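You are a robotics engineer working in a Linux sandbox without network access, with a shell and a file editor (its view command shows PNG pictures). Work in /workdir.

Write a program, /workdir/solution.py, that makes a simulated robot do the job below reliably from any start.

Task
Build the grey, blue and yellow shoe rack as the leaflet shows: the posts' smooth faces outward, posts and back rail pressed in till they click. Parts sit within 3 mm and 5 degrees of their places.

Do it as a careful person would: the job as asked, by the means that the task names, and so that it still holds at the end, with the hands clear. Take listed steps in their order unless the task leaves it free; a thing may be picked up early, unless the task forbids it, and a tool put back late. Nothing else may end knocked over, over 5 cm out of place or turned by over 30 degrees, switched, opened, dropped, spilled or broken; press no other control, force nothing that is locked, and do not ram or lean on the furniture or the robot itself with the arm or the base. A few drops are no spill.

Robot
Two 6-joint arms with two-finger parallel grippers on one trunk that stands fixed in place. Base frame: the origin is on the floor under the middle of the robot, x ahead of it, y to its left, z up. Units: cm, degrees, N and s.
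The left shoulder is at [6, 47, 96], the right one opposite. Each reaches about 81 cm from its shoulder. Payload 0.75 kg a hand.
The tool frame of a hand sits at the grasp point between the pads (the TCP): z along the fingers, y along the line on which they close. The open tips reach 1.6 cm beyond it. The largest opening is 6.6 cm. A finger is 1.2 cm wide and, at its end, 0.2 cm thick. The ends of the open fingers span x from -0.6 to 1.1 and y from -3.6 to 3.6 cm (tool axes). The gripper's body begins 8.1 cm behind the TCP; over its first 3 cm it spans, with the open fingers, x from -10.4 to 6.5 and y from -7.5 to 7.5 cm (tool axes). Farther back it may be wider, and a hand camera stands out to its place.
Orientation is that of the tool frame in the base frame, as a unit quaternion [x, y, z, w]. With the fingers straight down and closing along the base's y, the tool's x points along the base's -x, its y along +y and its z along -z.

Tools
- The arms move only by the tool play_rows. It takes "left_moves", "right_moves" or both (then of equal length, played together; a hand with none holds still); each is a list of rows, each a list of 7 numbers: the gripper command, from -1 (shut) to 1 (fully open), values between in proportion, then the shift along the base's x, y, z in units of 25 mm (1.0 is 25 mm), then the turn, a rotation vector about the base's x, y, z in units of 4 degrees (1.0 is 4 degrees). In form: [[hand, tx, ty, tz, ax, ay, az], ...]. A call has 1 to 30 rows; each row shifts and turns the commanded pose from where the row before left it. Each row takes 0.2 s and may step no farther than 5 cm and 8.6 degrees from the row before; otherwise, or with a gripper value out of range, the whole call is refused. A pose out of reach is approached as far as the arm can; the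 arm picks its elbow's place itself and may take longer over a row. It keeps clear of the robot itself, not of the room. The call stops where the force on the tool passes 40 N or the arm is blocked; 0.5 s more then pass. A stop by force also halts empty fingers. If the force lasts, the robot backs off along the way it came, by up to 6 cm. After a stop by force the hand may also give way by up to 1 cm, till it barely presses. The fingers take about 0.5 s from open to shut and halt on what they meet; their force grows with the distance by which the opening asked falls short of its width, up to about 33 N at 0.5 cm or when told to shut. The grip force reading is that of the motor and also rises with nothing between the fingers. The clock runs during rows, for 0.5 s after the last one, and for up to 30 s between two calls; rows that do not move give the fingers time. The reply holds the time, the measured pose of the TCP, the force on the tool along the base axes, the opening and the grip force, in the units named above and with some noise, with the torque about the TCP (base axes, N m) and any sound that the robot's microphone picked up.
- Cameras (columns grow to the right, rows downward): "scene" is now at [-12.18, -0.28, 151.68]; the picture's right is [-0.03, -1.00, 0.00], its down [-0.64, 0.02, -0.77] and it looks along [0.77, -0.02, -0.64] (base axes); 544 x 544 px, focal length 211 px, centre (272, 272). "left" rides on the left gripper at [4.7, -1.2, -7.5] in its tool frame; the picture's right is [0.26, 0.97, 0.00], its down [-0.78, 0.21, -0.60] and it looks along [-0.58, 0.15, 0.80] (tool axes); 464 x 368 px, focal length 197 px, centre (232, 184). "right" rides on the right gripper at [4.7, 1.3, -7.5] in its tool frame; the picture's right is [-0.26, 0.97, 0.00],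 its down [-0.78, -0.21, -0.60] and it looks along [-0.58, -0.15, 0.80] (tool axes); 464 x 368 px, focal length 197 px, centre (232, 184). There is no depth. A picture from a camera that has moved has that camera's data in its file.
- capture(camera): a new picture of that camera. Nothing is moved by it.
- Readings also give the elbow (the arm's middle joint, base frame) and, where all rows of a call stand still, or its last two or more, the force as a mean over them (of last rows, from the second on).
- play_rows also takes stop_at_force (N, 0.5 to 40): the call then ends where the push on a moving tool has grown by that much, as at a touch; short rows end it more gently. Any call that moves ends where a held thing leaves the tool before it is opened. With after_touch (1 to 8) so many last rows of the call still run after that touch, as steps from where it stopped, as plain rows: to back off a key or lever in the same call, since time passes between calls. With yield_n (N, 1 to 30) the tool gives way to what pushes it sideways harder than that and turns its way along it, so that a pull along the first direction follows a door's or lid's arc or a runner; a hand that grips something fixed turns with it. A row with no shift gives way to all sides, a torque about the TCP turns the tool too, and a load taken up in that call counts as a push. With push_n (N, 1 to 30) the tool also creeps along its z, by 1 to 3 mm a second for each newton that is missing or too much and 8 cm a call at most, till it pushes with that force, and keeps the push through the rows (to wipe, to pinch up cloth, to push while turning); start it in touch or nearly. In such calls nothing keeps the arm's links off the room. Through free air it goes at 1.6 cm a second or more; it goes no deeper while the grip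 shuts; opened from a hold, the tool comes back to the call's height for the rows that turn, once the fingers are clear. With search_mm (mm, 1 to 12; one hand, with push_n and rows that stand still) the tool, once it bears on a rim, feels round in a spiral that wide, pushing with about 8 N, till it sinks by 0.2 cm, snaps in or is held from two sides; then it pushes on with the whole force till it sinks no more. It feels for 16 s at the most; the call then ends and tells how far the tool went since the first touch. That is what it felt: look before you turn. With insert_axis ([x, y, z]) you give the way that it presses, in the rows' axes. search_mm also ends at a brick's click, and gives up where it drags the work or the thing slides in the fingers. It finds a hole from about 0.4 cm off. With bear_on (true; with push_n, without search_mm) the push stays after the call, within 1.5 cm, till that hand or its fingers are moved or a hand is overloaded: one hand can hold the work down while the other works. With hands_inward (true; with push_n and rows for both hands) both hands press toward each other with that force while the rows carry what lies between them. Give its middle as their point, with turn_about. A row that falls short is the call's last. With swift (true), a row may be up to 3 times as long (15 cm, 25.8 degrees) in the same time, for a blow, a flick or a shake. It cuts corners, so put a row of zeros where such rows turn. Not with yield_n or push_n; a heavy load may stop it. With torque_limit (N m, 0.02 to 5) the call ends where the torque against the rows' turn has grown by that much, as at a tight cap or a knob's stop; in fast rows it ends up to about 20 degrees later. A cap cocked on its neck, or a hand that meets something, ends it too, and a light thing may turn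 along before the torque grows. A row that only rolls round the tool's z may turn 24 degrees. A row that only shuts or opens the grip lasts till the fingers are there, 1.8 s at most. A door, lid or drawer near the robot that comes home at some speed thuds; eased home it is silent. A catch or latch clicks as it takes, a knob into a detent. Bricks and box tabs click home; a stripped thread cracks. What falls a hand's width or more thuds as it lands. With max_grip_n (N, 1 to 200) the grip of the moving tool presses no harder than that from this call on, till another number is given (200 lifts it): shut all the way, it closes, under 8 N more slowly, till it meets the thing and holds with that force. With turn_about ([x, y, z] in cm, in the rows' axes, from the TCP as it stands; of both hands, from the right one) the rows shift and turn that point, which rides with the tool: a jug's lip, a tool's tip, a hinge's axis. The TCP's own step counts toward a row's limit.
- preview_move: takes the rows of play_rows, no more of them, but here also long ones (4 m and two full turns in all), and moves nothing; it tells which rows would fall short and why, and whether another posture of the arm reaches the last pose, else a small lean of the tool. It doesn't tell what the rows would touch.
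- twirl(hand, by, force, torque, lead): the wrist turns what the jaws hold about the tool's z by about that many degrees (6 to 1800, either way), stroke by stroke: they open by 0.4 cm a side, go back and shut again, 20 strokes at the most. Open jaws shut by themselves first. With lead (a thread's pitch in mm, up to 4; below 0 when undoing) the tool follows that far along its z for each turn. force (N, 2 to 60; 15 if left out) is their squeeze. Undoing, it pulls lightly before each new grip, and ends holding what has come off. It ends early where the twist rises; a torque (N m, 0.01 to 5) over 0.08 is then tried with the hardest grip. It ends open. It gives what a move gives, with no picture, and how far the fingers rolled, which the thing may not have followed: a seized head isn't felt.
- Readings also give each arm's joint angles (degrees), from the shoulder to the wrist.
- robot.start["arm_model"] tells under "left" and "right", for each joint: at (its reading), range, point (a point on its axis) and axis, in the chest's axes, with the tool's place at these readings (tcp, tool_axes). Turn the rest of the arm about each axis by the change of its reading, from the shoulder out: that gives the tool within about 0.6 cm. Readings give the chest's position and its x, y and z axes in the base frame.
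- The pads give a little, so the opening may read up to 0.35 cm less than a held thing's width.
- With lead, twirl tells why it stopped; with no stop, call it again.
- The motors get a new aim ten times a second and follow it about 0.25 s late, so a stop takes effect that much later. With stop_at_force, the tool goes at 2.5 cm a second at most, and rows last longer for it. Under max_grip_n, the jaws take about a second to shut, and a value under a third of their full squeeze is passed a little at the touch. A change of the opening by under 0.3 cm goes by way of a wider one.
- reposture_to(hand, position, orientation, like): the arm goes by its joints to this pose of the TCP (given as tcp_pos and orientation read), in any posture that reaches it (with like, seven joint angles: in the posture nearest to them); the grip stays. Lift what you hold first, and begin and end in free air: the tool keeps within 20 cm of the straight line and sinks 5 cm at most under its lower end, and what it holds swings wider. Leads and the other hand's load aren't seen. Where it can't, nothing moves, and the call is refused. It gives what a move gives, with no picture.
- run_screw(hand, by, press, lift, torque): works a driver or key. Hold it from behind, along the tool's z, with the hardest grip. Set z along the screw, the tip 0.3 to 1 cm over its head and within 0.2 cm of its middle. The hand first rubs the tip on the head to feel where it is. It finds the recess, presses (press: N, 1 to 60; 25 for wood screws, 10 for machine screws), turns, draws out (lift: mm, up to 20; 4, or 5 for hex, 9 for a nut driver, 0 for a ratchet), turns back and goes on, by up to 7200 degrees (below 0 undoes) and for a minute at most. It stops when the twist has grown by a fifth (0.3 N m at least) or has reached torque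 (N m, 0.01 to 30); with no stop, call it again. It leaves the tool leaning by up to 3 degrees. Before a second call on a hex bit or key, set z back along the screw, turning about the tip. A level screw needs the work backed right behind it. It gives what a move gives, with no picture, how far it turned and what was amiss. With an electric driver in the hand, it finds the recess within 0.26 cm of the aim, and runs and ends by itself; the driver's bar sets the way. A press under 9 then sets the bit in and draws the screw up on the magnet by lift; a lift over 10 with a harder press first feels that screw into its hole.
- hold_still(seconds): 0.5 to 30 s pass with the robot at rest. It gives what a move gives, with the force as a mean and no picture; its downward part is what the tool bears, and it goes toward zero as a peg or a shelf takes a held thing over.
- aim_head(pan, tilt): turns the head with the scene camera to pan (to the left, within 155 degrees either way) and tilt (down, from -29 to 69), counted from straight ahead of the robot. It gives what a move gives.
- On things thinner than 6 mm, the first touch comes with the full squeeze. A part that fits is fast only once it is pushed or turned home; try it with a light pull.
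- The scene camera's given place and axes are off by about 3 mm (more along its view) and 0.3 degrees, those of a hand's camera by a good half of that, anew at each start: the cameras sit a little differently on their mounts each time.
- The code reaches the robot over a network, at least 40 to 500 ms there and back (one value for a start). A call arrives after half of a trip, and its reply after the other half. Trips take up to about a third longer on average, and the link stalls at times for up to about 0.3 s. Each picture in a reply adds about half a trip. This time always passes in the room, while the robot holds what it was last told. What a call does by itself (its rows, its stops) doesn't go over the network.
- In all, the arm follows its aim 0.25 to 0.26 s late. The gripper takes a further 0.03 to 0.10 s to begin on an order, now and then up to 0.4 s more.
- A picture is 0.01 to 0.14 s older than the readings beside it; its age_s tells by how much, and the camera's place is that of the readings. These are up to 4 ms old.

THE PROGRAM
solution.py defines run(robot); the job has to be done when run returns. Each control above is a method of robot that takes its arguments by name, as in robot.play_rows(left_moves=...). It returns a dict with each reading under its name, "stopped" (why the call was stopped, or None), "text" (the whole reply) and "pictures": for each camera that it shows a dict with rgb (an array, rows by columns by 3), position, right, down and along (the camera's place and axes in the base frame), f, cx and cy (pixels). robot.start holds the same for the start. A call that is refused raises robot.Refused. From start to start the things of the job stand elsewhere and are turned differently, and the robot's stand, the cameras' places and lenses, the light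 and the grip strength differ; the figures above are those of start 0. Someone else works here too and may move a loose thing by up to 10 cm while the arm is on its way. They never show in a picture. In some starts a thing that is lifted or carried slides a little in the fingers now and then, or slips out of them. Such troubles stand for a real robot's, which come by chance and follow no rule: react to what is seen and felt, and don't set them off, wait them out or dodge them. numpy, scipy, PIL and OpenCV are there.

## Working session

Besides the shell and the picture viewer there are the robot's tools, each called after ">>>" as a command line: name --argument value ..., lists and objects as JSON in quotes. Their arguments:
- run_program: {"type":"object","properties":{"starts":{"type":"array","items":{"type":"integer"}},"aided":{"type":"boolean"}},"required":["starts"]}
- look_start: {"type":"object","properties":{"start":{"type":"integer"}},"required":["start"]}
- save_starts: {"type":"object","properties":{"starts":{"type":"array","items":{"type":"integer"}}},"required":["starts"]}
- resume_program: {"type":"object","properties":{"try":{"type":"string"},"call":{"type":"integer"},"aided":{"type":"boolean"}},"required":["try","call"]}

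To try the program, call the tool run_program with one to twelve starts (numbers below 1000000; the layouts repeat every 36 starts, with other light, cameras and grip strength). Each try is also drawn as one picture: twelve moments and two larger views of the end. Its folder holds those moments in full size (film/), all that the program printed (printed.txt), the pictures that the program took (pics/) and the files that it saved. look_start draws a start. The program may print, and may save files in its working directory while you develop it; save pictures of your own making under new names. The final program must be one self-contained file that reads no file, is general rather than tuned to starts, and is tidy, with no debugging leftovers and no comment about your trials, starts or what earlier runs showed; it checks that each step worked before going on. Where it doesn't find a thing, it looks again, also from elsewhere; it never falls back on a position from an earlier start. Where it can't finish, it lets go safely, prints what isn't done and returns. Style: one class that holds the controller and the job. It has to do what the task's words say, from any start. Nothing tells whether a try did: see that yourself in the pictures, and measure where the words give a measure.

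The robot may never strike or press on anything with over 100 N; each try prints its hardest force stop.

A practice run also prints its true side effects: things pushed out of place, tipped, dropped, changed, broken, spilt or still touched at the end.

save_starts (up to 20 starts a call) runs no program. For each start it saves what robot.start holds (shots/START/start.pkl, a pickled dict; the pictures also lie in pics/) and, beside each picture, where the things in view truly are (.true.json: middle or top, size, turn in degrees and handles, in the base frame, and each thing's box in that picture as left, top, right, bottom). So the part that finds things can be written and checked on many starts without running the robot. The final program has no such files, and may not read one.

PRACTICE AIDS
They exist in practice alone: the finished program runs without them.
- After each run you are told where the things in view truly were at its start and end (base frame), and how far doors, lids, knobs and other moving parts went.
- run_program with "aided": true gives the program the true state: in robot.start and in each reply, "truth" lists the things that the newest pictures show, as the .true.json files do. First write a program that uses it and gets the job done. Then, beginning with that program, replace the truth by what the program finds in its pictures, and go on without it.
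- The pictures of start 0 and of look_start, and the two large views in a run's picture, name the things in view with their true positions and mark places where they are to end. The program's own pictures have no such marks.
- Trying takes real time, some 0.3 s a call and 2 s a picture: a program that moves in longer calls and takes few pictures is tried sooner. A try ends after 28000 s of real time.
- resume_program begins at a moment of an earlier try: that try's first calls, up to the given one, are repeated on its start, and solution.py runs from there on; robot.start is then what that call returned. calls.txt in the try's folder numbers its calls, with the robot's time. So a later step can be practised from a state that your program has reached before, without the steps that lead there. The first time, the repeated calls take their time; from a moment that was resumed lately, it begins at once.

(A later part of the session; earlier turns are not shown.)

>>> run_program --starts '[1109,1110,1111,1112,1113,1114,1115,1116,1117,1118,1119,1120]' --aided false

```text
start 1109: the program ran to its end; ended at 1498 s after 603 calls; force stops 0; side effects: none; picture: runs/053_start1109/film.png
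truly, at the start (base frame, cm): grey rack shelf middle [49.5, 2.2, 75.7], turned 101.0 degrees; grey corner post middle [35.5, -21.2, 83.1], turned -92.0 degrees; grey corner post middle [33.2, -35.9, 76.9], turned -90.0 degrees; grey side post middle [38.2, 20.5, 83.1], turned -92.0 degrees; grey side post middle [38.6, 29.5, 83.1], turned -92.0 degrees; blue rack shelf middle [45.5, 39.4, 88.0], turned -2.0 degrees; blue corner post middle [46.5, -21.7, 83.1], turned -92.0 degrees; blue corner post middle [37.3, -36.7, 77.9], turned 86.0 degrees; blue side post middle [49.2, 20.1, 83.1], turned -92.0 degrees; blue side post middle [49.6, 29.1, 83.1], turned -92.0 degrees; yellow rack shelf middle [42.2, -41.6, 88.0], turned -2.0 degrees; yellow back rail middle [56.9, -28.2, 77.9], turned -92.0 degrees; rack parts board middle [47.8, -1.3, 76.9], turned -92.0 degrees; green football shirt middle [39.6, 54.7, 77.0], its own corners (two of the hem, then the upper outer ends) [[36.1, 55.8, 74.1], [37.1, 61.6, 74.2], [35.2, 57.9, 76.3], [43.1, 54.7, 74.1]], the middle of its top edge [43.0, 61.0, 74.2], 21% lying open
truly, at the end (base frame, cm): grey rack shelf middle [46.6, -2.3, 75.7], turned 89.0 degrees; grey corner post middle [35.6, -12.4, 83.1], turned 179.0 degrees; grey corner post middle [36.0, 8.1, 83.1], turned 89.0 degrees; grey side post middle [52.2, 9.7, 83.1], turned 89.0 degrees; grey side post middle [51.8, -14.6, 83.1], turned -92.0 degrees; blue rack shelf middle [46.6, -2.3, 90.5], turned 89.0 degrees; blue corner post middle [35.7, -12.4, 97.9], turned 179.0 degrees; blue corner post middle [36.1, 8.2, 97.9], turned 88.0 degrees; blue side post middle [51.8, -14.6, 97.9], turned -91.0 degrees; blue side post middle [52.3, 9.7, 97.9], turned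 89.0 degrees; yellow rack shelf middle [46.7, -2.3, 105.3], turned 89.0 degrees; yellow back rail middle [35.6, -2.1, 107.7], turned 89.0 degrees; green football shirt middle [39.6, 54.7, 77.0], its own corners (two of the hem, then the upper outer ends) [[36.1, 55.8, 74.1], [37.1, 61.6, 74.2], [35.2, 57.9, 76.3], [43.1, 54.7, 74.1]], the middle of its top edge [43.0, 61.0, 74.2], 21% lying open
Trying again, since the right hand has missed the blue corner post 2.
The rack is built.

start 1110: the program ran to its end; ended at 1272 s after 517 calls; force stops 0; side effects: none; picture: runs/053_start1110/film.png
truly, at the start (base frame, cm): grey rack shelf middle [41.2, -8.6, 75.7], turned 90.0 degrees; grey corner post middle [36.6, -30.5, 83.1], turned -89.0 degrees; grey corner post middle [36.8, -39.5, 83.1], turned -89.0 degrees; grey side post middle [36.7, 11.4, 83.1], turned -89.0 degrees; grey side post middle [36.5, 20.4, 83.1], turned -89.0 degrees; blue rack shelf middle [42.7, 30.6, 88.0], turned 1.0 degrees; blue corner post middle [42.6, -19.9, 78.5], turned 14.0 degrees; blue corner post middle [47.8, -39.2, 83.1], turned -89.0 degrees; blue side post middle [47.7, 11.6, 83.1], turned -89.0 degrees; blue side post middle [47.5, 20.6, 83.1], turned -89.0 degrees; yellow rack shelf middle [44.7, -50.3, 88.0], turned 1.0 degrees; yellow back rail middle [58.5, -36.0, 77.9], turned -89.0 degrees; rack parts board middle [47.7, -9.8, 76.9], turned -89.0 degrees
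truly, at the end (base frame, cm): grey rack shelf middle [46.4, -6.8, 75.7], turned 92.0 degrees; grey corner post middle [35.9, -17.4, 83.1], turned -178.0 degrees; grey corner post middle [35.4, 3.2, 83.1], turned 93.0 degrees; grey side post middle [51.5, 5.5, 83.1], turned 92.0 degrees; blue rack shelf middle [46.5, -6.8, 90.5], turned 92.0 degrees; blue corner post middle [35.4, 3.2, 97.9], turned 91.0 degrees; blue corner post middle [36.0, -17.4, 97.9], turned -179.0 degrees; blue side post middle [52.2, -18.8, 97.9], turned -89.0 degrees; blue side post middle [51.5, 5.5, 97.9], turned 92.0 degrees; yellow rack shelf middle [46.5, -6.7, 105.3], turned 92.0 degrees; yellow back rail middle [35.4, -7.1, 107.7], turned 92.0 degrees; green football shirt middle [39.6, 44.7, 77.0], its own corners (two of the hem, then the upper outer ends) [[36.1, 45.8, 74.1], [37.1, 51.6, 74.2], [35.2, 47.9, 76.3], [43.1, 44.7, 74.1]], the middle of its top edge [43.0, 51.1, 74.2], 21% lying open
The rack is built.

start 1111: the program ran to its end; ended at 1575 s after 624 calls; force stops 0; side effects: none; picture: runs/053_start1111/film.png
truly, at the start (base frame, cm): grey rack shelf middle [39.4, -8.4, 75.7], turned 88.0 degrees; grey corner post middle [33.2, -30.7, 83.1], turned -89.0 degrees; grey corner post middle [42.0, -47.0, 83.0], turned -106.0 degrees; grey side post middle [34.6, 11.1, 83.1], turned -90.0 degrees; grey side post middle [34.7, 20.1, 83.1], turned -90.0 degrees; blue rack shelf middle [41.3, 30.2, 88.0], turned 0.0 degrees; blue corner post middle [34.4, -25.4, 78.5], turned 40.0 degrees; blue side post middle [45.6, 11.0, 83.1], turned -90.0 degrees; blue side post middle [45.7, 20.0, 83.1], turned -90.0 degrees; yellow rack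 shelf middle [40.6, -50.8, 88.0], turned 0.0 degrees; yellow back rail middle [69.7, -29.8, 77.0], turned 91.0 degrees; rack parts board middle [45.0, -10.3, 76.9], turned -90.0 degrees; green football shirt middle [39.6, 44.7, 77.0], its own corners (two of the hem, then the upper outer ends) [[36.1, 45.8, 74.1], [37.1, 51.6, 74.2], [35.2, 47.9, 76.3], [43.1, 44.7, 74.1]], the middle of its top edge [43.0, 51.0, 74.2], 21% lying open
truly, at the end (base frame, cm): grey rack shelf middle [41.0, -8.5, 75.7], turned 85.0 degrees; grey corner post middle [29.3, -17.8, 83.1], turned 174.0 degrees; grey corner post middle [31.2, 2.7, 83.1], turned 83.0 degrees; grey side post middle [47.5, 3.1, 83.1], turned 85.0 degrees; grey side post middle [45.3, -21.1, 83.1], turned -94.0 degrees; blue rack shelf middle [41.1, -8.5, 90.5], turned 85.0 degrees; blue corner post middle [31.3, 2.7, 97.9], turned 84.0 degrees; blue corner post middle [29.4, -17.8, 97.9], turned 174.0 degrees; blue side post middle [45.3, -21.1, 97.9], turned -95.0 degrees; blue side post middle [47.6, 3.1, 97.9], turned 85.0 degrees; yellow rack shelf middle [41.1, -8.5, 105.3], turned 85.0 degrees; yellow back rail middle [30.0, -7.4, 107.7], turned 85.0 degrees; green football shirt middle [39.6, 44.7, 77.0], its own corners (two of the hem, then the upper outer ends) [[36.1, 45.8, 74.1], [37.1, 51.6, 74.2], [35.2, 47.9, 76.3], [43.1, 44.7, 74.1]], the middle of its top edge [43.0, 51.0, 74.2], 21% lying open
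Trying again, since the right hand has missed the grey corner post 2.
Trying again, since the grey corner post 2 has been moved.
The rack is built.

start 1112: the program ran to its end; ended at 1321 s after 551 calls; force stops 0; side effects: none; picture: runs/053_start1112/film.png
truly, at the start (base frame, cm): grey rack shelf middle [53.1, 0.1, 75.7], turned 95.0 degrees; grey corner post middle [41.7, -24.6, 83.1], turned -90.0 degrees; grey corner post middle [60.9, -40.2, 82.9], turned -143.0 degrees; grey side post middle [42.5, 17.3, 83.1], turned -90.0 degrees; grey side post middle [42.4, 26.3, 83.1], turned -90.0 degrees; blue rack shelf middle [48.9, 36.4, 88.0], turned 0.0 degrees; blue corner post middle [52.7, -24.5, 83.1], turned -90.0 degrees; blue corner post middle [48.7, -54.7, 75.9], turned 123.0 degrees; blue side post middle [53.5, 17.3, 83.1], turned -90.0 degrees; blue side post middle [53.4, 26.3, 83.1], turned -90.0 degrees; yellow rack shelf middle [49.4, -44.6, 88.0], turned 0.0 degrees; yellow back rail middle [75.2, -34.7, 76.2], turned -107.0 degrees; rack parts board middle [53.1, -4.1, 76.9], turned -90.0 degrees
truly, at the end (base frame, cm): grey rack shelf middle [52.4, -1.1, 75.7], turned 96.0 degrees; grey corner post middle [42.7, -12.5, 83.1], turned -174.0 degrees; grey corner post middle [40.6, 8.0, 83.1], turned 98.0 degrees; grey side post middle [59.0, -12.6, 83.1], turned -84.0 degrees; grey side post middle [56.5, 11.5, 83.1], turned 96.0 degrees; blue rack shelf middle [52.4, -1.2, 90.5], turned 96.0 degrees; blue corner post middle [42.7, -12.6, 97.9], turned -173.0 degrees; blue corner post middle [40.6, 7.9, 97.9], turned 95.0 degrees; blue side post middle [59.0, -12.7, 97.9], turned -84.0 degrees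; blue side post middle [56.5, 11.4, 97.9], turned 96.0 degrees; yellow rack shelf middle [52.5, -1.2, 105.3], turned 96.0 degrees; yellow back rail middle [41.4, -2.4, 107.7], turned 96.0 degrees; green football shirt middle [44.6, 49.7, 77.0], its own corners (two of the hem, then the upper outer ends) [[41.1, 50.8, 74.1], [42.1, 56.6, 74.2], [40.2, 52.9, 76.3], [48.1, 49.7, 74.1]], the middle of its top edge [48.0, 56.0, 74.2], 21% lying open
Trying again, since the grey shelf has been moved.
The rack is built.

start 1113: the program ran to its end; ended at 1415 s after 598 calls; force stops 0; side effects: none; picture: runs/053_start1113/film.png
truly, at the start (base frame, cm): grey rack shelf middle [48.5, 9.1, 75.7], turned -91.0 degrees; grey corner post middle [36.1, -11.1, 83.1], turned -91.0 degrees; grey corner post middle [35.9, -20.1, 83.1], turned -91.0 degrees; grey side post middle [37.8, 30.7, 83.1], turned -91.0 degrees; grey side post middle [38.0, 39.7, 83.1], turned -91.0 degrees; blue rack shelf middle [44.7, 49.7, 88.0], turned -1.0 degrees; blue corner post middle [47.1, -11.3, 83.1], turned -91.0 degrees; blue corner post middle [46.9, -20.3, 83.1], turned -91.0 degrees; blue side post middle [48.8, 30.5, 83.1], turned -91.0 degrees; blue side post middle [49.0, 39.5, 83.1], turned -91.0 degrees; yellow rack shelf middle [43.3, -31.3, 88.0], turned -1.0 degrees; yellow back rail middle [64.2, -22.5, 77.9], turned 99.0 degrees; rack parts board middle [48.0, 9.1, 76.9], turned -91.0 degrees; green football shirt middle [39.6, 64.7, 77.0], its own corners (two of the hem, then the upper outer ends) [[36.1, 65.8, 74.1], [37.1, 71.6, 74.2], [35.2, 67.9, 76.3], [43.1, 64.7, 74.1]], the middle of its top edge [43.0, 71.0, 74.2], 21% lying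 open; shoe rack leaflet middle [79.2, 35.5, 87.3], turned -88.0 degrees; green football shirt middle [59.4, 69.3, 77.0], its own corners (two of the hem, then the upper outer ends) [[62.9, 68.2, 74.1], [61.9, 62.4, 74.2], [63.8, 66.1, 76.3], [55.9, 69.3, 74.1]], the middle of its top edge [56.0, 63.0, 74.2], 21% lying open
truly, at the end (base frame, cm): grey rack shelf middle [46.2, 7.7, 75.7], turned 91.0 degrees; grey corner post middle [35.6, -2.8, 83.1], turned -179.0 degrees; grey corner post middle [35.2, 17.8, 83.1], turned 93.0 degrees; grey side post middle [51.3, 19.9, 83.1], turned 92.0 degrees; blue rack shelf middle [46.2, 7.6, 90.5], turned 91.0 degrees; blue corner post middle [35.7, -2.9, 97.9], turned 180.0 degrees; blue corner post middle [35.2, 17.7, 97.9], turned 90.0 degrees; blue side post middle [51.3, 19.9, 97.9], turned 92.0 degrees; blue side post middle [51.9, -4.4, 97.9], turned -89.0 degrees; yellow rack shelf middle [46.3, 7.6, 105.3], turned 91.0 degrees; yellow back rail middle [35.1, 7.3, 107.7], turned 92.0 degrees
Trying again, since the left hand has missed the grey corner post 1.
Trying again, since the right hand has missed the yellow rail.
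Trying again, since the right hand has missed the yellow rail.
Trying again, since the right hand has missed the yellow rail.
Trying again, since the yellow rail has been moved.
The rack is built.

start 1114: the program ran to its end; ended at 1440 s after 547 calls; force stops 0; side effects: none; picture: runs/053_start1114/film.png
truly, at the start (base frame, cm): grey rack shelf middle [44.1, 5.2, 75.7], turned -92.0 degrees; grey corner post middle [31.2, -14.7, 83.1], turned -92.0 degrees; grey corner post middle [30.9, -23.7, 83.1], turned -92.0 degrees; grey side post middle [34.0, 27.0, 83.1], turned -92.0 degrees; grey side post middle [34.4, 36.0, 83.1], turned -92.0 degrees; blue rack shelf middle [41.3, 45.8, 88.0], turned -2.0 degrees; blue corner post middle [42.2, -15.2, 83.1], turned -92.0 degrees; blue corner post middle [33.4, -30.2, 76.8], turned 88.0 degrees; blue side post middle [45.0, 26.5, 83.1], turned -92.0 degrees; blue side post middle [45.4, 35.5, 83.1], turned -92.0 degrees; yellow rack shelf middle [38.0, -35.1, 88.0], turned -2.0 degrees; yellow back rail middle [52.7, -21.7, 77.9], turned -92.0 degrees; rack parts board middle [43.6, 5.2, 76.9], turned -92.0 degrees; green football shirt middle [34.6, 59.7, 77.0], its own corners (two of the hem, then the upper outer ends) [[31.1, 60.8, 74.1], [32.1, 66.6, 74.2], [30.2, 62.9, 76.3], [38.1, 59.7, 74.1]], the middle of its top edge [37.9, 66.1, 74.2], 21% lying open; shoe rack leaflet middle [77.4, 31.2, 87.3], turned -86.0 degrees
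truly, at the end (base frame, cm): grey rack shelf middle [42.2, 4.5, 75.7], turned 93.0 degrees; grey corner post middle [31.9, -6.2, 83.1], turned -176.0 degrees; grey corner post middle [31.0, 14.3, 83.1], turned 94.0 degrees; grey side post middle [48.2, -7.3, 83.1], turned -88.0 degrees; grey side post middle [47.1, 16.9, 83.1], turned 93.0 degrees; blue rack shelf middle [42.2, 4.5, 90.5], turned 93.0 degrees; blue corner post middle [32.0, -6.3, 97.9], turned -177.0 degrees; blue corner post middle [31.0, 14.3, 97.9], turned 96.0 degrees; blue side post middle [47.0, 16.9, 97.9], turned 93.0 degrees; blue side post middle [48.2, -7.3, 97.9], turned -87.0 degrees; yellow rack shelf middle [42.3, 4.5, 105.3], turned 93.0 degrees; yellow back rail middle [31.2, 4.0, 107.7], turned 93.0 degrees; green football shirt middle [34.6, 59.7, 77.0], its own corners (two of the hem, then the upper outer ends) [[31.1, 60.8, 74.1], [32.1, 66.6, 74.2], [30.2, 62.9, 76.3], [38.1, 59.7, 74.1]], the middle of its top edge [37.9, 66.1, 74.2], 21% lying open
The rack is built.

start 1115: the program ran to its end; ended at 1304 s after 548 calls; force stops 2, the hardest at 40 N; side effects: none; picture: runs/053_start1115/film.png
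truly, at the start (base frame, cm): grey rack shelf middle [52.1, 0.3, 75.7], turned 110.0 degrees; grey corner post middle [43.9, -22.4, 83.1], turned -90.0 degrees; grey corner post middle [43.9, -31.4, 83.1], turned -90.0 degrees; grey side post middle [45.0, 19.4, 83.1], turned -90.0 degrees; grey side post middle [45.0, 28.4, 83.1], turned -90.0 degrees; blue rack shelf middle [51.5, 38.5, 88.0], turned 0.0 degrees; blue corner post middle [54.9, -22.4, 83.1], turned -90.0 degrees; blue corner post middle [54.9, -31.4, 83.1], turned -90.0 degrees; blue side post middle [56.0, 19.4, 83.1], turned -90.0 degrees; blue side post middle [56.0, 28.4, 83.1], turned -90.0 degrees; yellow rack shelf middle [51.5, -42.5, 88.0], turned 0.0 degrees; yellow back rail middle [76.6, -30.3, 75.8], turned -89.0 degrees; rack parts board middle [55.5, -2.0, 76.9], turned -90.0 degrees; green football shirt middle [49.6, 54.7, 77.0], its own corners (two of the hem, then the upper outer ends) [[46.1, 55.8, 74.1], [47.1, 61.6, 74.2], [45.2, 57.9, 76.3], [53.1, 54.7, 74.1]], the middle of its top edge [53.0, 61.0, 74.2], 21% lying open
truly, at the end (base frame, cm): grey rack shelf middle [52.0, -0.4, 75.7], turned 94.0 degrees; grey corner post middle [42.0, -11.4, 83.1], turned -175.0 degrees; grey corner post middle [40.5, 9.1, 83.1], turned 94.0 degrees; grey side post middle [58.3, -12.1, 83.1], turned -87.0 degrees; grey side post middle [56.6, 12.0, 83.1], turned 94.0 degrees; blue rack shelf middle [52.0, -0.5, 90.5], turned 94.0 degrees; blue corner post middle [42.0, -11.5, 97.9], turned -176.0 degrees; blue corner post middle [40.5, 9.0, 97.9], turned 93.0 degrees; blue side post middle [58.3, -12.2, 97.9], turned -86.0 degrees; blue side post middle [56.5, 12.0, 97.9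], turned 94.0 degrees; yellow rack shelf middle [52.1, -0.5, 105.3], turned 94.0 degrees; yellow back rail middle [41.0, -1.3, 107.7], turned 94.0 degrees
Trying again, since the left arm was stopped: stopped in row 5 (left hand): the force on the tool passed its limit at 40 N (the readings are from after the stop); the commanded pose is now the measured one.
The rack is built.

start 1116: the program ran to its end; ended at 1100 s after 439 calls; force stops 0; side effects: none; picture: runs/053_start1116/film.png
truly, at the start (base frame, cm): grey rack shelf middle [47.4, 1.5, 75.7], turned -99.0 degrees; grey corner post middle [44.3, -15.7, 76.8], turned -80.0 degrees; grey corner post middle [41.3, -31.1, 83.1], turned -90.0 degrees; grey side post middle [42.4, 19.7, 83.1], turned -90.0 degrees; grey side post middle [42.3, 28.7, 83.1], turned -90.0 degrees; blue rack shelf middle [48.8, 38.9, 88.0], turned 0.0 degrees; blue corner post middle [63.0, -13.8, 75.5], turned 119.0 degrees; blue corner post middle [52.3, -31.1, 83.1], turned -90.0 degrees; blue side post middle [53.4, 19.7, 83.1], turned -90.0 degrees; blue side post middle [53.3, 28.7, 83.1], turned -90.0 degrees; yellow rack shelf middle [48.9, -42.1, 88.0], turned 0.0 degrees; yellow back rail middle [49.0, -53.1, 77.0], turned -6.0 degrees; rack parts board middle [52.9, -1.6, 76.9], turned -90.0 degrees; green football shirt middle [44.6, 54.7, 77.0], its own corners (two of the hem, then the upper outer ends) [[41.1, 55.8, 74.1], [42.1, 61.6, 74.2], [40.2, 57.9, 76.3], [48.1, 54.7, 74.1]], the middle of its top edge [47.9, 61.1, 74.2], 21% lying open
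truly, at the end (base frame, cm): grey rack shelf middle [43.9, 6.5, 76.7], turned 86.0 degrees; grey corner post middle [33.8, 16.9, 84.8], turned 86.0 degrees; grey corner post middle [32.5, -3.6, 83.2], turned 177.0 degrees; grey side post middle [49.0, -67.4, 74.4], turned 167.0 degrees; grey side post middle [48.5, -6.5, 83.1], turned -94.0 degrees; blue rack shelf middle [48.2, 38.9, 88.0], turned 0.0 degrees; blue corner post middle [68.1, -76.4, 75.9], turned -36.0 degrees; blue corner post middle [52.3, -31.0, 83.1], turned -90.0 degrees; blue side post middle [53.0, 19.2, 83.1], turned -90.0 degrees; blue side post middle [52.9, 28.8, 83.1], turned -89.0 degrees; yellow rack shelf middle [48.9, -42.1, 88.0], turned 0.0 degrees; yellow back rail middle [49.0, -53.1, 77.0], turned -6.0 degrees; rack parts board middle [52.6, -1.5, 76.9], turned -90.0 degrees
Trying again, since the right hand has missed the blue corner post 1.
Trying again, since the grey shelf has been moved.
Trying again, since the grey side post 1 has been moved.
Trying again, since the left hand has missed the grey side post 1.
Trying again, since no grip takes the grey side post 1 to its place.
Trying again, since no grip takes the grey side post 1 to its place.
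Trying again, since no grip takes the grey side post 1 to its place.
Trying again, since no grip takes the grey side post 1 to its place.
Trying again, since no grip takes the grey side post 1 to its place.
Trying again, since no grip takes the grey side post 1 to its place.
Trying again, since no grip takes the grey side post 1 to its place.
Not finished, since no grip takes the grey side post 1 to its place. Not in place: blue corner post 1, blue corner post 2, grey side post 1, blue side post 1, blue side post 2, blue shelf, yellow shelf, yellow rail.

start 1117: the program ran to its end; ended at 1611 s after 669 calls; force stops 0; side effects: none; picture: runs/053_start1117/film.png
truly, at the start (base frame, cm): grey rack shelf middle [47.5, 8.0, 75.7], turned 91.0 degrees; grey corner post middle [39.0, -17.5, 83.1], turned -89.0 degrees; grey corner post middle [39.0, -33.0, 76.8], turned 95.0 degrees; grey side post middle [40.0, 24.4, 83.1], turned -90.0 degrees; grey side post middle [40.0, 33.4, 83.1], turned -90.0 degrees; blue rack shelf middle [46.5, 43.5, 88.0], turned 0.0 degrees; blue corner post middle [40.1, -12.2, 76.8], turned 101.0 degrees; blue corner post middle [49.9, -26.4, 83.1], turned -90.0 degrees; blue side post middle [51.0, 24.4, 83.1], turned -90.0 degrees; blue side post middle [51.0, 33.4, 83.1], turned -90.0 degrees; yellow rack shelf middle [46.5, -37.5, 88.0], turned 0.0 degrees; yellow back rail middle [74.0, -18.6, 77.0], turned 84.0 degrees; rack parts board middle [50.5, 3.0, 76.9], turned -90.0 degrees
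truly, at the end (base frame, cm): grey rack shelf middle [50.6, 2.9, 75.7], turned 106.0 degrees; grey corner post middle [42.9, -9.9, 83.1], turned -164.0 degrees; grey corner post middle [37.5, 10.0, 83.1], turned 107.0 degrees; grey side post middle [52.5, 16.0, 83.1], turned 105.0 degrees; blue rack shelf middle [50.6, 2.8, 90.5], turned 105.0 degrees; blue corner post middle [43.0, -10.0, 97.9], turned -165.0 degrees; blue corner post middle [37.5, 9.9, 97.9], turned 105.0 degrees; blue side post middle [52.6, 16.0, 97.9], turned 105.0 degrees; blue side post middle [59.1, -7.4, 97.9], turned -75.0 degrees; yellow rack shelf middle [50.7, 2.8, 105.3], turned 105.0 degrees; yellow back rail middle [39.9, -0.1, 107.7], turned 106.0 degrees
Trying again, since the left hand has missed the blue side post 2.
Trying again, since the left hand has missed the blue side post 2.
Trying again, since the right hand has missed the yellow rail.
Trying again, since the right hand has missed the yellow rail.
Trying again, since the yellow rail has been moved.
The rack is built.

start 1118: the program ran to its end; ended at 1650 s after 632 calls; force stops 0; side effects: none; picture: runs/053_start1118/film.png
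truly, at the start (base frame, cm): grey rack shelf middle [50.6, -4.6, 75.7], turned -91.0 degrees; grey corner post middle [38.1, -24.7, 83.1], turned -91.0 degrees; grey side post middle [40.1, 17.0, 83.1], turned -91.0 degrees; grey side post middle [40.3, 26.0, 83.1], turned -91.0 degrees; blue rack shelf middle [47.0, 36.0, 88.0], turned -1.0 degrees; blue corner post middle [49.1, -25.0, 83.1], turned -91.0 degrees; blue corner post middle [38.2, -40.6, 76.8], turned 97.0 degrees; blue side post middle [51.1, 16.8, 83.1], turned -91.0 degrees; blue side post middle [51.3, 25.8, 83.1], turned -91.0 degrees; yellow rack shelf middle [45.2, -44.9, 88.0], turned -1.0 degrees; yellow back rail middle [59.7, -31.3, 77.9], turned -91.0 degrees; rack parts board middle [50.1, -4.5, 76.9], turned -91.0 degrees; green football shirt middle [44.6, 49.7, 77.0], its own corners (two of the hem, then the upper outer ends) [[41.1, 50.8, 74.1], [42.1, 56.6, 74.2], [40.2, 52.9, 76.3], [48.1, 49.7, 74.1]], the middle of its top edge [48.0, 56.0, 74.2], 21% lying open
truly, at the end (base frame, cm): grey rack shelf middle [49.4, -2.0, 75.7], turned 87.0 degrees; grey corner post middle [38.0, -11.6, 83.1], turned 177.0 degrees; grey corner post middle [39.2, 8.9, 83.1], turned 86.0 degrees; grey side post middle [55.5, 9.8, 83.1], turned 87.0 degrees; blue rack shelf middle [49.4, -2.0, 90.5], turned 87.0 degrees; blue corner post middle [38.0, -11.5, 97.9], turned 179.0 degrees; blue corner post middle [39.3, 9.0, 97.9], turned 90.0 degrees; blue side post middle [55.5, 9.8, 97.9], turned 86.0 degrees; blue side post middle [54.1, -14.4, 97.9], turned -94.0 degrees; yellow rack shelf middle [49.5, -2.0, 105.3], turned 87.0 degrees; yellow back rail middle [38.3, -1.3, 107.7],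 turned 86.0 degrees; green football shirt middle [44.6, 49.7, 77.0], its own corners (two of the hem, then the upper outer ends) [[41.1, 50.8, 74.1], [42.1, 56.6, 74.2], [40.2, 52.9, 76.3], [48.1, 49.7, 74.1]], the middle of its top edge [48.0, 56.0, 74.2], 21% lying open
Trying again, since the grey corner post 2 has slipped out of the fingers.
The rack is built.

start 1119: the program ran to its end; ended at 1238 s after 468 calls; force stops 0; side effects: none; picture: runs/053_start1119/film.png
truly, at the start (base frame, cm): grey rack shelf middle [45.0, -10.0, 75.7], turned 84.0 degrees; grey corner post middle [34.0, -32.2, 83.1], turned -89.0 degrees; grey corner post middle [34.3, -41.2, 83.1], turned -89.0 degrees; grey side post middle [34.1, 9.6, 83.1], turned -89.0 degrees; grey side post middle [33.9, 18.6, 83.1], turned -89.0 degrees; blue rack shelf middle [40.2, 28.9, 88.0], turned 1.0 degrees; blue corner post middle [45.0, -32.0, 83.1], turned -89.0 degrees; blue corner post middle [45.3, -41.0, 83.1], turned -89.0 degrees; blue side post middle [45.1, 9.8, 83.1], turned -89.0 degrees; blue side post middle [44.9, 18.8, 83.1], turned -89.0 degrees; yellow rack shelf middle [42.1, -52.1, 88.0], turned 1.0 degrees; yellow back rail middle [55.9, -37.8, 77.9], turned -89.0 degrees; rack parts board middle [45.1, -11.5, 76.9], turned -89.0 degrees; green football shirt middle [39.6, 44.7, 77.0], its own corners (two of the hem, then the upper outer ends) [[36.1, 45.8, 74.1], [37.1, 51.6, 74.2], [35.2, 47.9, 76.3], [43.1, 44.7, 74.1]], the middle of its top edge [43.0, 51.0, 74.2], 21% lying open
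truly, at the end (base frame, cm): grey rack shelf middle [45.3, -9.4, 75.7], turned 87.0 degrees; grey corner post middle [33.9, -19.1, 83.1], turned 177.0 degrees; grey corner post middle [35.1, 1.5, 83.1], turned 88.0 degrees; grey side post middle [50.0, -21.9, 83.1], turned -94.0 degrees; grey side post middle [51.3, 2.4, 83.1], turned 87.0 degrees; blue rack shelf middle [45.3, -9.4, 90.5], turned 87.0 degrees; blue corner post middle [34.0, -19.1, 97.9], turned 177.0 degrees; blue corner post middle [35.1, 1.5, 97.9], turned 87.0 degrees; blue side post middle [51.4, 2.4, 97.9], turned 87.0 degrees; blue side post middle [50.0, -21.8, 97.9], turned -95.0 degrees; yellow rack shelf middle [45.3, -9.4, 105.3], turned 87.0 degrees; yellow back rail middle [34.2, -8.8, 107.7], turned 86.0 degrees; green football shirt middle [39.6, 44.7, 77.0], its own corners (two of the hem, then the upper outer ends) [[36.1, 45.8, 74.1], [37.1, 51.6, 74.2], [35.2, 47.9, 76.3], [43.1, 44.7, 74.1]], the middle of its top edge [43.0, 51.0, 74.2], 21% lying open
The rack is built.

start 1120: the program ran to its end; ended at 1734 s after 660 calls; force stops 0; side effects: none; picture: runs/053_start1120/film.png
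truly, at the start (base frame, cm): grey rack shelf middle [52.6, 6.0, 75.7], turned -86.0 degrees; grey corner post middle [41.1, -11.3, 76.8], turned -84.0 degrees; grey corner post middle [38.9, -25.6, 83.1], turned -91.0 degrees; grey side post middle [41.1, 25.2, 83.1], turned -91.0 degrees; grey side post middle [41.3, 34.2, 83.1], turned -91.0 degrees; blue rack shelf middle [48.0, 44.2, 88.0], turned -1.0 degrees; blue corner post middle [50.1, -16.8, 83.1], turned -91.0 degrees; blue corner post middle [40.4, -19.4, 78.5], turned 36.0 degrees; blue side post middle [52.1, 24.9, 83.1], turned -91.0 degrees; blue side post middle [52.3, 33.9, 83.1], turned -91.0 degrees; yellow rack shelf middle [46.2, -36.8, 88.0], turned -1.0 degrees; yellow back rail middle [60.7, -23.1, 77.9], turned -91.0 degrees; rack parts board middle [51.1, 3.6, 76.9], turned -91.0 degrees; green football shirt middle [44.6, 59.7, 77.0], its own corners (two of the hem, then the upper outer ends) [[41.1, 60.8, 74.1], [42.1, 66.6, 74.2], [40.2, 62.9, 76.3], [48.1, 59.7, 74.1]], the middle of its top edge [47.9, 66.1, 74.2], 21% lying open; green football shirt middle [64.3, 64.4, 77.0], its own corners (two of the hem, then the upper outer ends) [[67.8, 63.2, 74.1], [66.9, 57.4, 74.2], [68.7, 61.1, 76.3], [60.9, 64.3, 74.1]], the middle of its top edge [61.0, 58.0, 74.2], 21% lying open; shoe rack leaflet middle [84.5, 26.4, 87.3], turned -93.0 degrees
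truly, at the end (base frame, cm): grey rack shelf middle [48.4, 2.7, 75.7], turned 87.0 degrees; grey corner post middle [38.1, 13.6, 83.1], turned 86.0 degrees; grey corner post middle [37.1, -7.0, 83.1], turned 176.0 degrees; grey side post middle [54.4, 14.5, 83.1], turned 87.0 degrees; grey side post middle [53.1, -9.7, 83.1], turned -94.0 degrees; blue rack shelf middle [48.4, 2.8, 90.5], turned 87.0 degrees; blue corner post middle [38.3, 13.7, 97.9], turned 89.0 degrees; blue corner post middle [37.0, -6.9, 97.9], turned 178.0 degrees; blue side post middle [54.5, 14.6, 97.9], turned 87.0 degrees; blue side post middle [53.1, -9.7, 97.9], turned -93.0 degrees; yellow rack shelf middle [48.5, 2.8, 105.3], turned 87.0 degrees; yellow back rail middle [37.3, 3.4, 107.7], turned 87.0 degrees
Trying again, since the right hand has missed the grey corner post 1.
Trying again, since the right hand has missed the grey corner post 1.
The rack is built.
```

```bash
cd /workdir; cat /tmp/chk.py | cut -c1-220 | tail -22; ls runs/053_start1116 runs/053_start1116/pics | head -30; ls runs/053_start1116/pics | wc -l
```

```text
1063:"gs 50.5 -3.6 75.7 91;gc 39.9 -14.1 83.1 -179;gc 39.5 6.5 83.1 91;gp 55.7 8.7 83.1 91;gp 56.1 -15.6 83.1 -90;bs 50.5 -3.6 90.5 91;bc 39.9 -14.1 97.9 -179;bc 39.5 6.5 97.9 90;bp 56.1 -15.6 97.9 -88;bp 55.7 8.7 97.9 9
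1064:"gs 45.6 -5.4 75.7 93;gc 35.3 -16.2 83.1 -177;gc 34.2 4.3 83.1 92;gp 50.3 6.9 83.1 93;bs 45.6 -5.5 90.5 93;bc 35.3 -16.3 97.9 -178;bc 34.3 4.2 97.9 93;bp 51.6 -17.3 97.9 -87;bp 50.3 6.9 97.9 93;ys 45.6 -5.5 105.3 93
1065:"gs 43.5 -0.2 75.7 90;gc 32.7 -10.4 83.1 -178;gc 32.8 10.1 83.1 90;gp 49.0 12.0 83.1 90;bs 43.5 -0.2 90.5 90;bc 32.7 10.0 97.9 89;bc 32.7 -10.5 97.9 -179;bp 48.9 -12.3 97.9 -90;bp 48.9 11.9 97.9 90;ys 43.5 -0.3 105.
1066:"gs 46.6 -8.4 75.7 94;gc 36.5 -19.3 83.1 -176;gc 35.2 1.2 83.1 95;gp 51.2 4.1 83.1 94;bs 46.7 -8.4 90.5 94;bc 36.6 -19.4 97.9 -179;bc 35.1 1.1 97.9 91;bp 52.9 -20.1 97.9 -86;bp 51.2 4.1 97.9 94;ys 46.7 -8.4 105.3 94
1067:"gs 45.6 -8.2 75.7 96;gc 35.9 -19.5 83.1 -174;gc 33.9 1.0 83.1 96;gp 52.2 -19.7 83.1 -85;gp 49.8 4.4 83.1 96;bs 45.7 -8.2 90.5 96;bc 36.0 -19.5 97.9 -175;bc 33.9 1.0 97.9 95;bp 49.8 4.4 97.9 96;bp 52.2 -19.7 97.9 -8
1068:"gs 45.5 -2.5 75.7 98;gc 36.2 -14.2 83.1 -171;gc 33.3 6.2 83.1 97;gp 49.1 10.3 83.1 98;gp 52.5 -13.7 83.1 -83;bs 45.5 -2.5 90.5 98;bc 36.2 -14.2 97.9 -170;bc 33.3 6.2 97.9 98;bp 52.5 -13.8 97.9 -82;bp 49.1 10.2 97.9
1069:"gs 50.4 -3.8 75.7 91;gc 39.5 6.3 83.1 91;gc 39.8 -14.3 83.1 -178;gp 55.6 8.4 83.1 91;bs 50.4 -3.8 90.5 91;bc 39.6 6.4 97.9 92;bc 39.8 -14.2 97.9 -180;bp 56.0 -15.9 97.9 -89;bp 55.7 8.4 97.9 91;ys 50.5 -3.8 105.3 91
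1070:"gs 52.7 -2.6 75.7 97;gc 40.7 6.3 83.1 99;gc 43.2 -14.2 83.1 -173;gp 56.5 10.1 83.1 97;bs 52.7 -2.6 90.5 97;bc 43.3 -14.2 97.9 -173;bc 40.7 6.2 97.9 97;bp 59.6 -14.0 97.9 -83;bp 56.5 10.1 97.9 97;ys 52.7 -2.6 105.3 
1071:"gs 45.3 -3.4 75.7 87;gc 33.9 -13.0 83.1 178;gc 35.1 7.5 83.1 87;gp 51.3 8.4 83.1 87;gp 50.0 -15.8 83.1 -94;bs 45.3 -3.4 90.5 87;bc 33.9 -13.0 97.9 177;bc 35.1 7.5 97.9 86;bp 50.0 -15.8 97.9 -93;bp 51.4 8.4 97.9 87;
1072:"gs 44.7 -4.3 75.7 83;gc 32.7 -13.2 83.1 173;gc 35.3 7.3 83.1 83;gp 51.5 7.1 83.1 83;gp 48.6 -17.0 83.1 -98;bs 44.7 -4.3 90.5 83;bc 32.7 -13.1 97.9 172;bc 35.2 7.3 97.9 82;bp 48.5 -17.0 97.9 -97;bp 51.5 7.1 97.9 83;
wrap=lambda a:(a+180)%360-180
for s,t in D.items():
    P=[(w[0],np.array(w[1:4],float),float(w[4])) for w in map(str.split,t.split(';'))]
    c,psi=P[0][1:]; best=None
    for d in np.linspace(-.5,.5,11):   # the turn is told to a whole degree
        a=np.radians(psi+d); R=np.array([[np.cos(a),-np.sin(a),0],[np.sin(a),np.cos(a),0],[0,0,1]]); out=[]
        for n,p,y in P[1:]:
            q=R.T@(p-c); lv={'g':0,'b':14.83,'y':29.66}[n[0]]; sg=np.sign(q[0])
            want,wy={'s':((0,0,lv),0),'c':((10.28*sg,10.78,lv+7.35),0 if sg>0 else 90),'p':((12.14*sg,-5.51,lv+7.35),0 if sg>0 else 180),'r':((0,11.08,lv+2.35),0)}[n[1]]
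            out.append((np.linalg.norm(q-want),abs(wrap(y-psi-wy)),n))
        if best is None or max(out)<max(best): best=out
    print(s,len(P),'parts told; worst %.2f cm (%s), %.0f deg'%(max(best)[0],max(best)[2],max(o[1] for o in best)))
runs/053_start1116:
calls.txt
film
film.png
pics
printed.txt
solution.py

runs/053_start1116/pics:
000_left.json
000_left.png
000_right.json
000_right.png
000_scene.json
000_scene.png
007_scene.json
007_scene.png
010_left.json
010_left.png
013_left.json
013_left.png
015_left.json
015_left.png
019_right.json
019_right.png
022_right.json
022_right.png
024_right.json
024_right.png
027_right.json
200
```

View /workdir/runs/053_start1116/film.png

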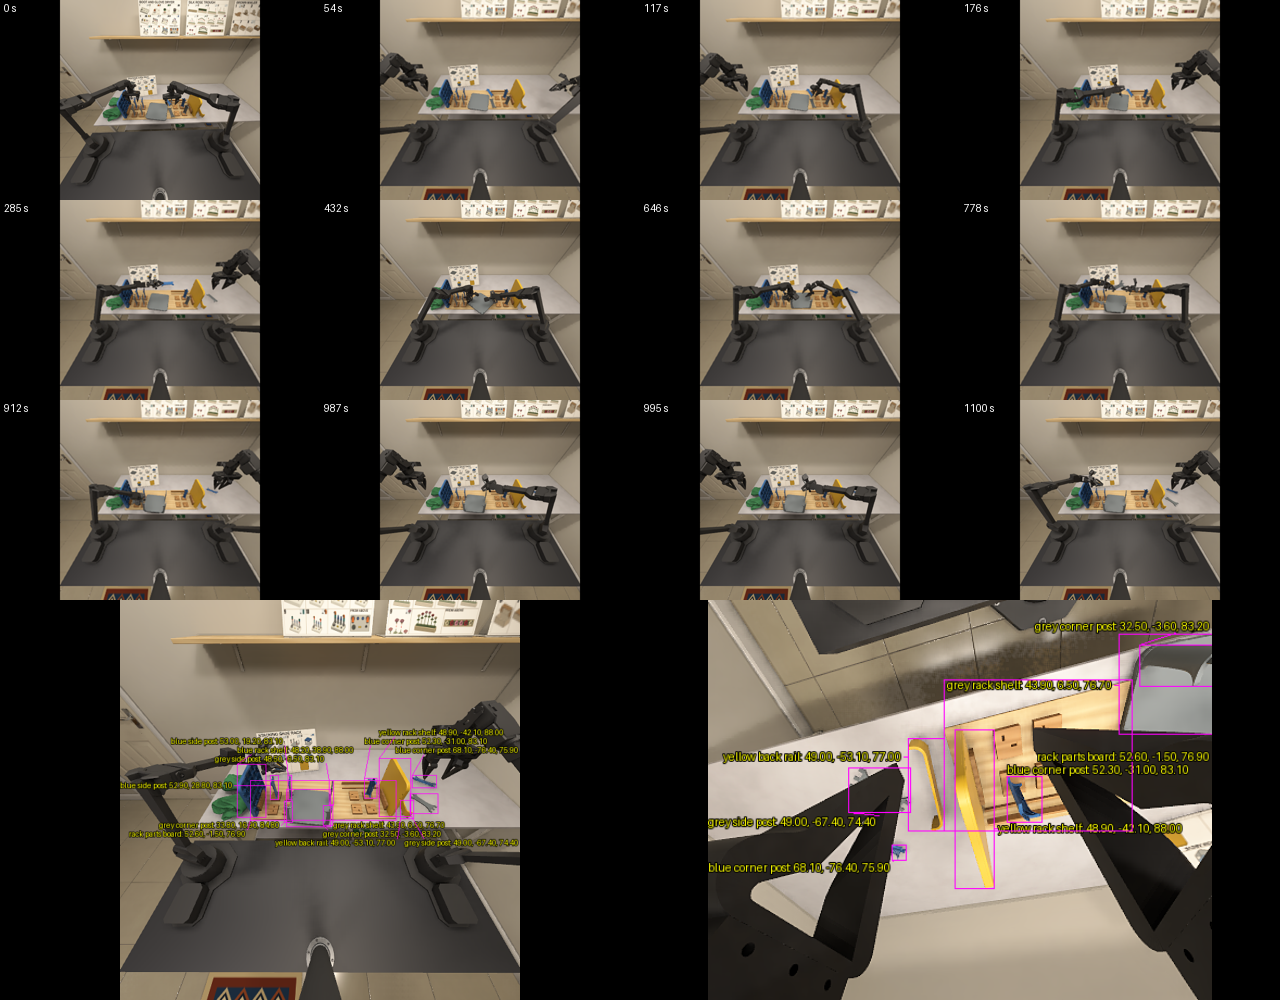

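```bash
cd /workdir; cat > /tmp/chk2.py <<'E'
import numpy as np
D={
1109:"gs 46.6 -2.3 75.7 89;gc 35.6 -12.4 83.1 179;gc 36.0 8.1 83.1 89;gp 52.2 9.7 83.1 89;gp 51.8 -14.6 83.1 -92;bs 46.6 -2.3 90.5 89;bc 35.7 -12.4 97.9 179;bc 36.1 8.2 97.9 88;bp 51.8 -14.6 97.9 -91;bp 52.3 9.7 97.9 89;ys 46.7 -2.3 105.3 89;yr 35.6 -2.1 107.7 89",
1110:"gs 46.4 -6.8 75.7 92;gc 35.9 -17.4 83.1 -178;gc 35.4 3.2 83.1 93;gp 51.5 5.5 83.1 92;bs 46.5 -6.8 90.5 92;bc 35.4 3.2 97.9 91;bc 36.0 -17.4 97.9 -179;bp 52.2 -18.8 97.9 -89;bp 51.5 5.5 97.9 92;ys 46.5 -6.7 105.3 92;yr 35.4 -7.1 107.7 92",
1111:"gs 41.0 -8.5 75.7 85;gc 29.3 -17.8 83.1 174;gc 31.2 2.7 83.1 83;gp 47.5 3.1 83.1 85;gp 45.3 -21.1 83.1 -94;bs 41.1 -8.5 90.5 85;bc 31.3 2.7 97.9 84;bc 29.4 -17.8 97.9 174;bp 45.3 -21.1 97.9 -95;bp 47.6 3.1 97.9 85;ys 41.1 -8.5 105.3 85;yr 30.0 -7.4 107.7 85",
1112:"gs 52.4 -1.1 75.7 96;gc 42.7 -12.5 83.1 -174;gc 40.6 8.0 83.1 98;gp 59.0 -12.6 83.1 -84;gp 56.5 11.5 83.1 96;bs 52.4 -1.2 90.5 96;bc 42.7 -12.6 97.9 -173;bc 40.6 7.9 97.9 95;bp 59.0 -12.7 97.9 -84;bp 56.5 11.4 97.9 96;ys 52.5 -1.2 105.3 96;yr 41.4 -2.4 107.7 96",
1113:"gs 46.2 7.7 75.7 91;gc 35.6 -2.8 83.1 -179;gc 35.2 17.8 83.1 93;gp 51.3 19.9 83.1 92;bs 46.2 7.6 90.5 91;bc 35.7 -2.9 97.9 180;bc 35.2 17.7 97.9 90;bp 51.3 19.9 97.9 92;bp 51.9 -4.4 97.9 -89;ys 46.3 7.6 105.3 91;yr 35.1 7.3 107.7 92",
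1114:"gs 42.2 4.5 75.7 93;gc 31.9 -6.2 83.1 -176;gc 31.0 14.3 83.1 94;gp 48.2 -7.3 83.1 -88;gp 47.1 16.9 83.1 93;bs 42.2 4.5 90.5 93;bc 32.0 -6.3 97.9 -177;bc 31.0 14.3 97.9 96;bp 47.0 16.9 97.9 93;bp 48.2 -7.3 97.9 -87;ys 42.3 4.5 105.3 93;yr 31.2 4.0 107.7 93",
1115:"gs 52.0 -0.4 75.7 94;gc 42.0 -11.4 83.1 -175;gc 40.5 9.1 83.1 94;gp 58.3 -12.1 83.1 -87;gp 56.6 12.0 83.1 94;bs 52.0 -0.5 90.5 94;bc 42.0 -11.5 97.9 -176;bc 40.5 9.0 97.9 93;bp 58.3 -12.2 97.9 -86;bp 56.5 12.0 97.9 94;ys 52.1 -0.5 105.3 94;yr 41.0 -1.3 107.7 94",
1117:"gs 50.6 2.9 75.7 106;gc 42.9 -9.9 83.1 -164;gc 37.5 10.0 83.1 107;gp 52.5 16.0 83.1 105;bs 50.6 2.8 90.5 105;bc 43.0 -10.0 97.9 -165;bc 37.5 9.9 97.9 105;bp 52.6 16.0 97.9 105;bp 59.1 -7.4 97.9 -75;ys 50.7 2.8 105.3 105;yr 39.9 -0.1 107.7 106",
1118:"gs 49.4 -2.0 75.7 87;gc 38.0 -11.6 83.1 177;gc 39.2 8.9 83.1 86;gp 55.5 9.8 83.1 87;bs 49.4 -2.0 90.5 87;bc 38.0 -11.5 97.9 179;bc 39.3 9.0 97.9 90;bp 55.5 9.8 97.9 86;bp 54.1 -14.4 97.9 -94;ys 49.5 -2.0 105.3 87;yr 38.3 -1.3 107.7 86",
1119:"gs 45.3 -9.4 75.7 87;gc 33.9 -19.1 83.1 177;gc 35.1 1.5 83.1 88;gp 50.0 -21.9 83.1 -94;gp 51.3 2.4 83.1 87;bs 45.3 -9.4 90.5 87;bc 34.0 -19.1 97.9 177;bc 35.1 1.5 97.9 87;bp 51.4 2.4 97.9 87;bp 50.0 -21.8 97.9 -95;ys 45.3 -9.4 105.3 87;yr 34.2 -8.8 107.7 86",
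1120:"gs 48.4 2.7 75.7 87;gc 38.1 13.6 83.1 86;gc 37.1 -7.0 83.1 176;gp 54.4 14.5 83.1 87;gp 53.1 -9.7 83.1 -94;bs 48.4 2.8 90.5 87;bc 38.3 13.7 97.9 89;bc 37.0 -6.9 97.9 178;bp 54.5 14.6 97.9 87;bp 53.1 -9.7 97.9 -93;ys 48.5 2.8 105.3 87;yr 37.3 3.4 107.7 87"}
E
sed -n '/^wrap=/,$p' /tmp/chk.py >> /tmp/chk2.py; python3 /tmp/chk2.py; sed -n '1,3p;300,400p' runs/053_start1116/calls.txt | cut -c1-150; cat dev/pv.py
```

```text
1109 12 parts told; worst 0.14 cm (gp), 1 deg
1110 11 parts told; worst 0.15 cm (ys), 1 deg
1111 12 parts told; worst 0.12 cm (ys), 2 deg
1112 12 parts told; worst 0.19 cm (bp), 2 deg
1113 11 parts told; worst 0.15 cm (ys), 2 deg
1114 12 parts told; worst 0.12 cm (gp), 3 deg
1115 12 parts told; worst 0.15 cm (ys), 1 deg
1117 11 parts told; worst 0.15 cm (ys), 1 deg
1118 11 parts told; worst 0.13 cm (gp), 3 deg
1119 12 parts told; worst 0.17 cm (gp), 2 deg
1120 12 parts told; worst 0.19 cm (gp), 2 deg
1 2.0 s play_rows
2 3.8 s play_rows
3 6.5 s play_rows
300 743.5 s play_rows
301 748.3 s play_rows
302 748.5 s capture
303 750.3 s play_rows
304 751.7 s play_rows
305 754.6 s play_rows
306 756.0 s play_rows
307 757.4 s play_rows
308 758.8 s play_rows
309 760.1 s play_rows
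310 762.1 s play_rows
311 766.8 s play_rows
312 769.6 s play_rows
313 771.3 s play_rows
314 778.0 s play_rows
315 778.3 s capture
316 779.9 s play_rows
317 781.3 s play_rows
318 784.3 s play_rows
319 785.6 s play_rows
320 787.0 s play_rows
321 788.8 s play_rows
322 791.4 s play_rows
323 796.1 s play_rows
324 802.9 s play_rows
325 804.2 s play_rows
326 811.2 s play_rows
327 812.2 s play_rows
328 812.4 s capture
329 813.1 s capture
330 813.7 s capture
331 815.5 s play_rows
332 822.6 s play_rows
333 827.8 s play_rows
334 828.1 s capture
335 829.8 s play_rows
336 831.2 s play_rows
337 833.0 s play_rows
338 835.1 s play_rows
339 837.3 s play_rows
340 839.7 s play_rows
341 845.1 s play_rows
342 846.5 s play_rows
343 848.9 s play_rows
344 849.1 s capture
345 854.2 s play_rows
346 858.0 s play_rows
347 858.3 s capture
348 858.9 s capture
349 859.6 s capture
350 864.3 s play_rows
351 864.6 s capture
352 865.9 s capture
353 870.5 s play_rows
354 870.8 s capture
355 875.8 s play_rows
356 876.0 s capture
357 881.7 s play_rows
358 882.0 s capture
359 888.9 s play_rows
360 895.7 s play_rows
361 900.9 s play_rows
362 901.1 s capture
363 902.9 s play_rows
364 905.9 s play_rows
365 907.3 s play_rows
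366 908.7 s play_rows
367 910.3 s play_rows
368 911.8 s play_rows
369 913.8 s play_rows
370 919.6 s play_rows
371 919.9 s capture
372 927.5 s play_rows
373 927.8 s capture
374 929.4 s play_rows
375 935.1 s play_rows
376 935.4 s capture
377 937.4 s play_rows
378 942.6 s play_rows
379 942.9 s capture
380 944.6 s play_rows
381 946.0 s play_rows
382 949.1 s play_rows
383 950.5 s play_rows
384 951.8 s play_rows
385 953.2 s play_rows
386 955.4 s play_rows
387 955.6 s capture
388 962.9 s play_rows
389 964.9 s play_rows
390 966.0 s play_rows
391 971.0 s play_rows
392 971.3 s capture
393 973.2 s play_rows
394 976.1 s play_rows
395 977.5 s play_rows
396 978.9 s play_rows
397 980.6 s play_rows
398 986.9 s play_rows
399 987.2 s capture
400 989.0 s capture
# pv.py RUN from to [cols] [step] : montage of a run's own pictures (by picture number)
import sys, glob, os, cv2, numpy as np
run, a, b = sys.argv[1], int(sys.argv[2]), int(sys.argv[3]); cols = int(sys.argv[4]) if len(sys.argv) > 4 else 5; step = int(sys.argv[5]) if len(sys.argv) > 5 else 1
fs = [f for f in sorted(glob.glob('/workdir/runs/%s/pics/*.png' % run)) if a <= int(os.path.basename(f).split('_')[0]) <= b][::step]
W = 1500 // cols; H = W * 368 // 464; ims = []
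for f in fs:
    im = cv2.imread(f)
    if 'scene' in f: im = im[90:400, 77:467]
    im = cv2.resize(im, (W, H), interpolation=cv2.INTER_AREA); cv2.putText(im, os.path.basename(f)[:-4], (3, 14), 0, .5, (0, 0, 255), 1); ims.append(im)
ims += [np.zeros_like(ims[0])] * (-len(ims) % cols)
cv2.imwrite('/tmp/m.png', np.vstack([np.hstack(ims[i:i + cols]) for i in range(0, len(ims), cols)])); print(len(fs))
```

```bash
cd /workdir; python3 dev/pv.py 053_start1116 270 405 5 1
```

```text
29
```

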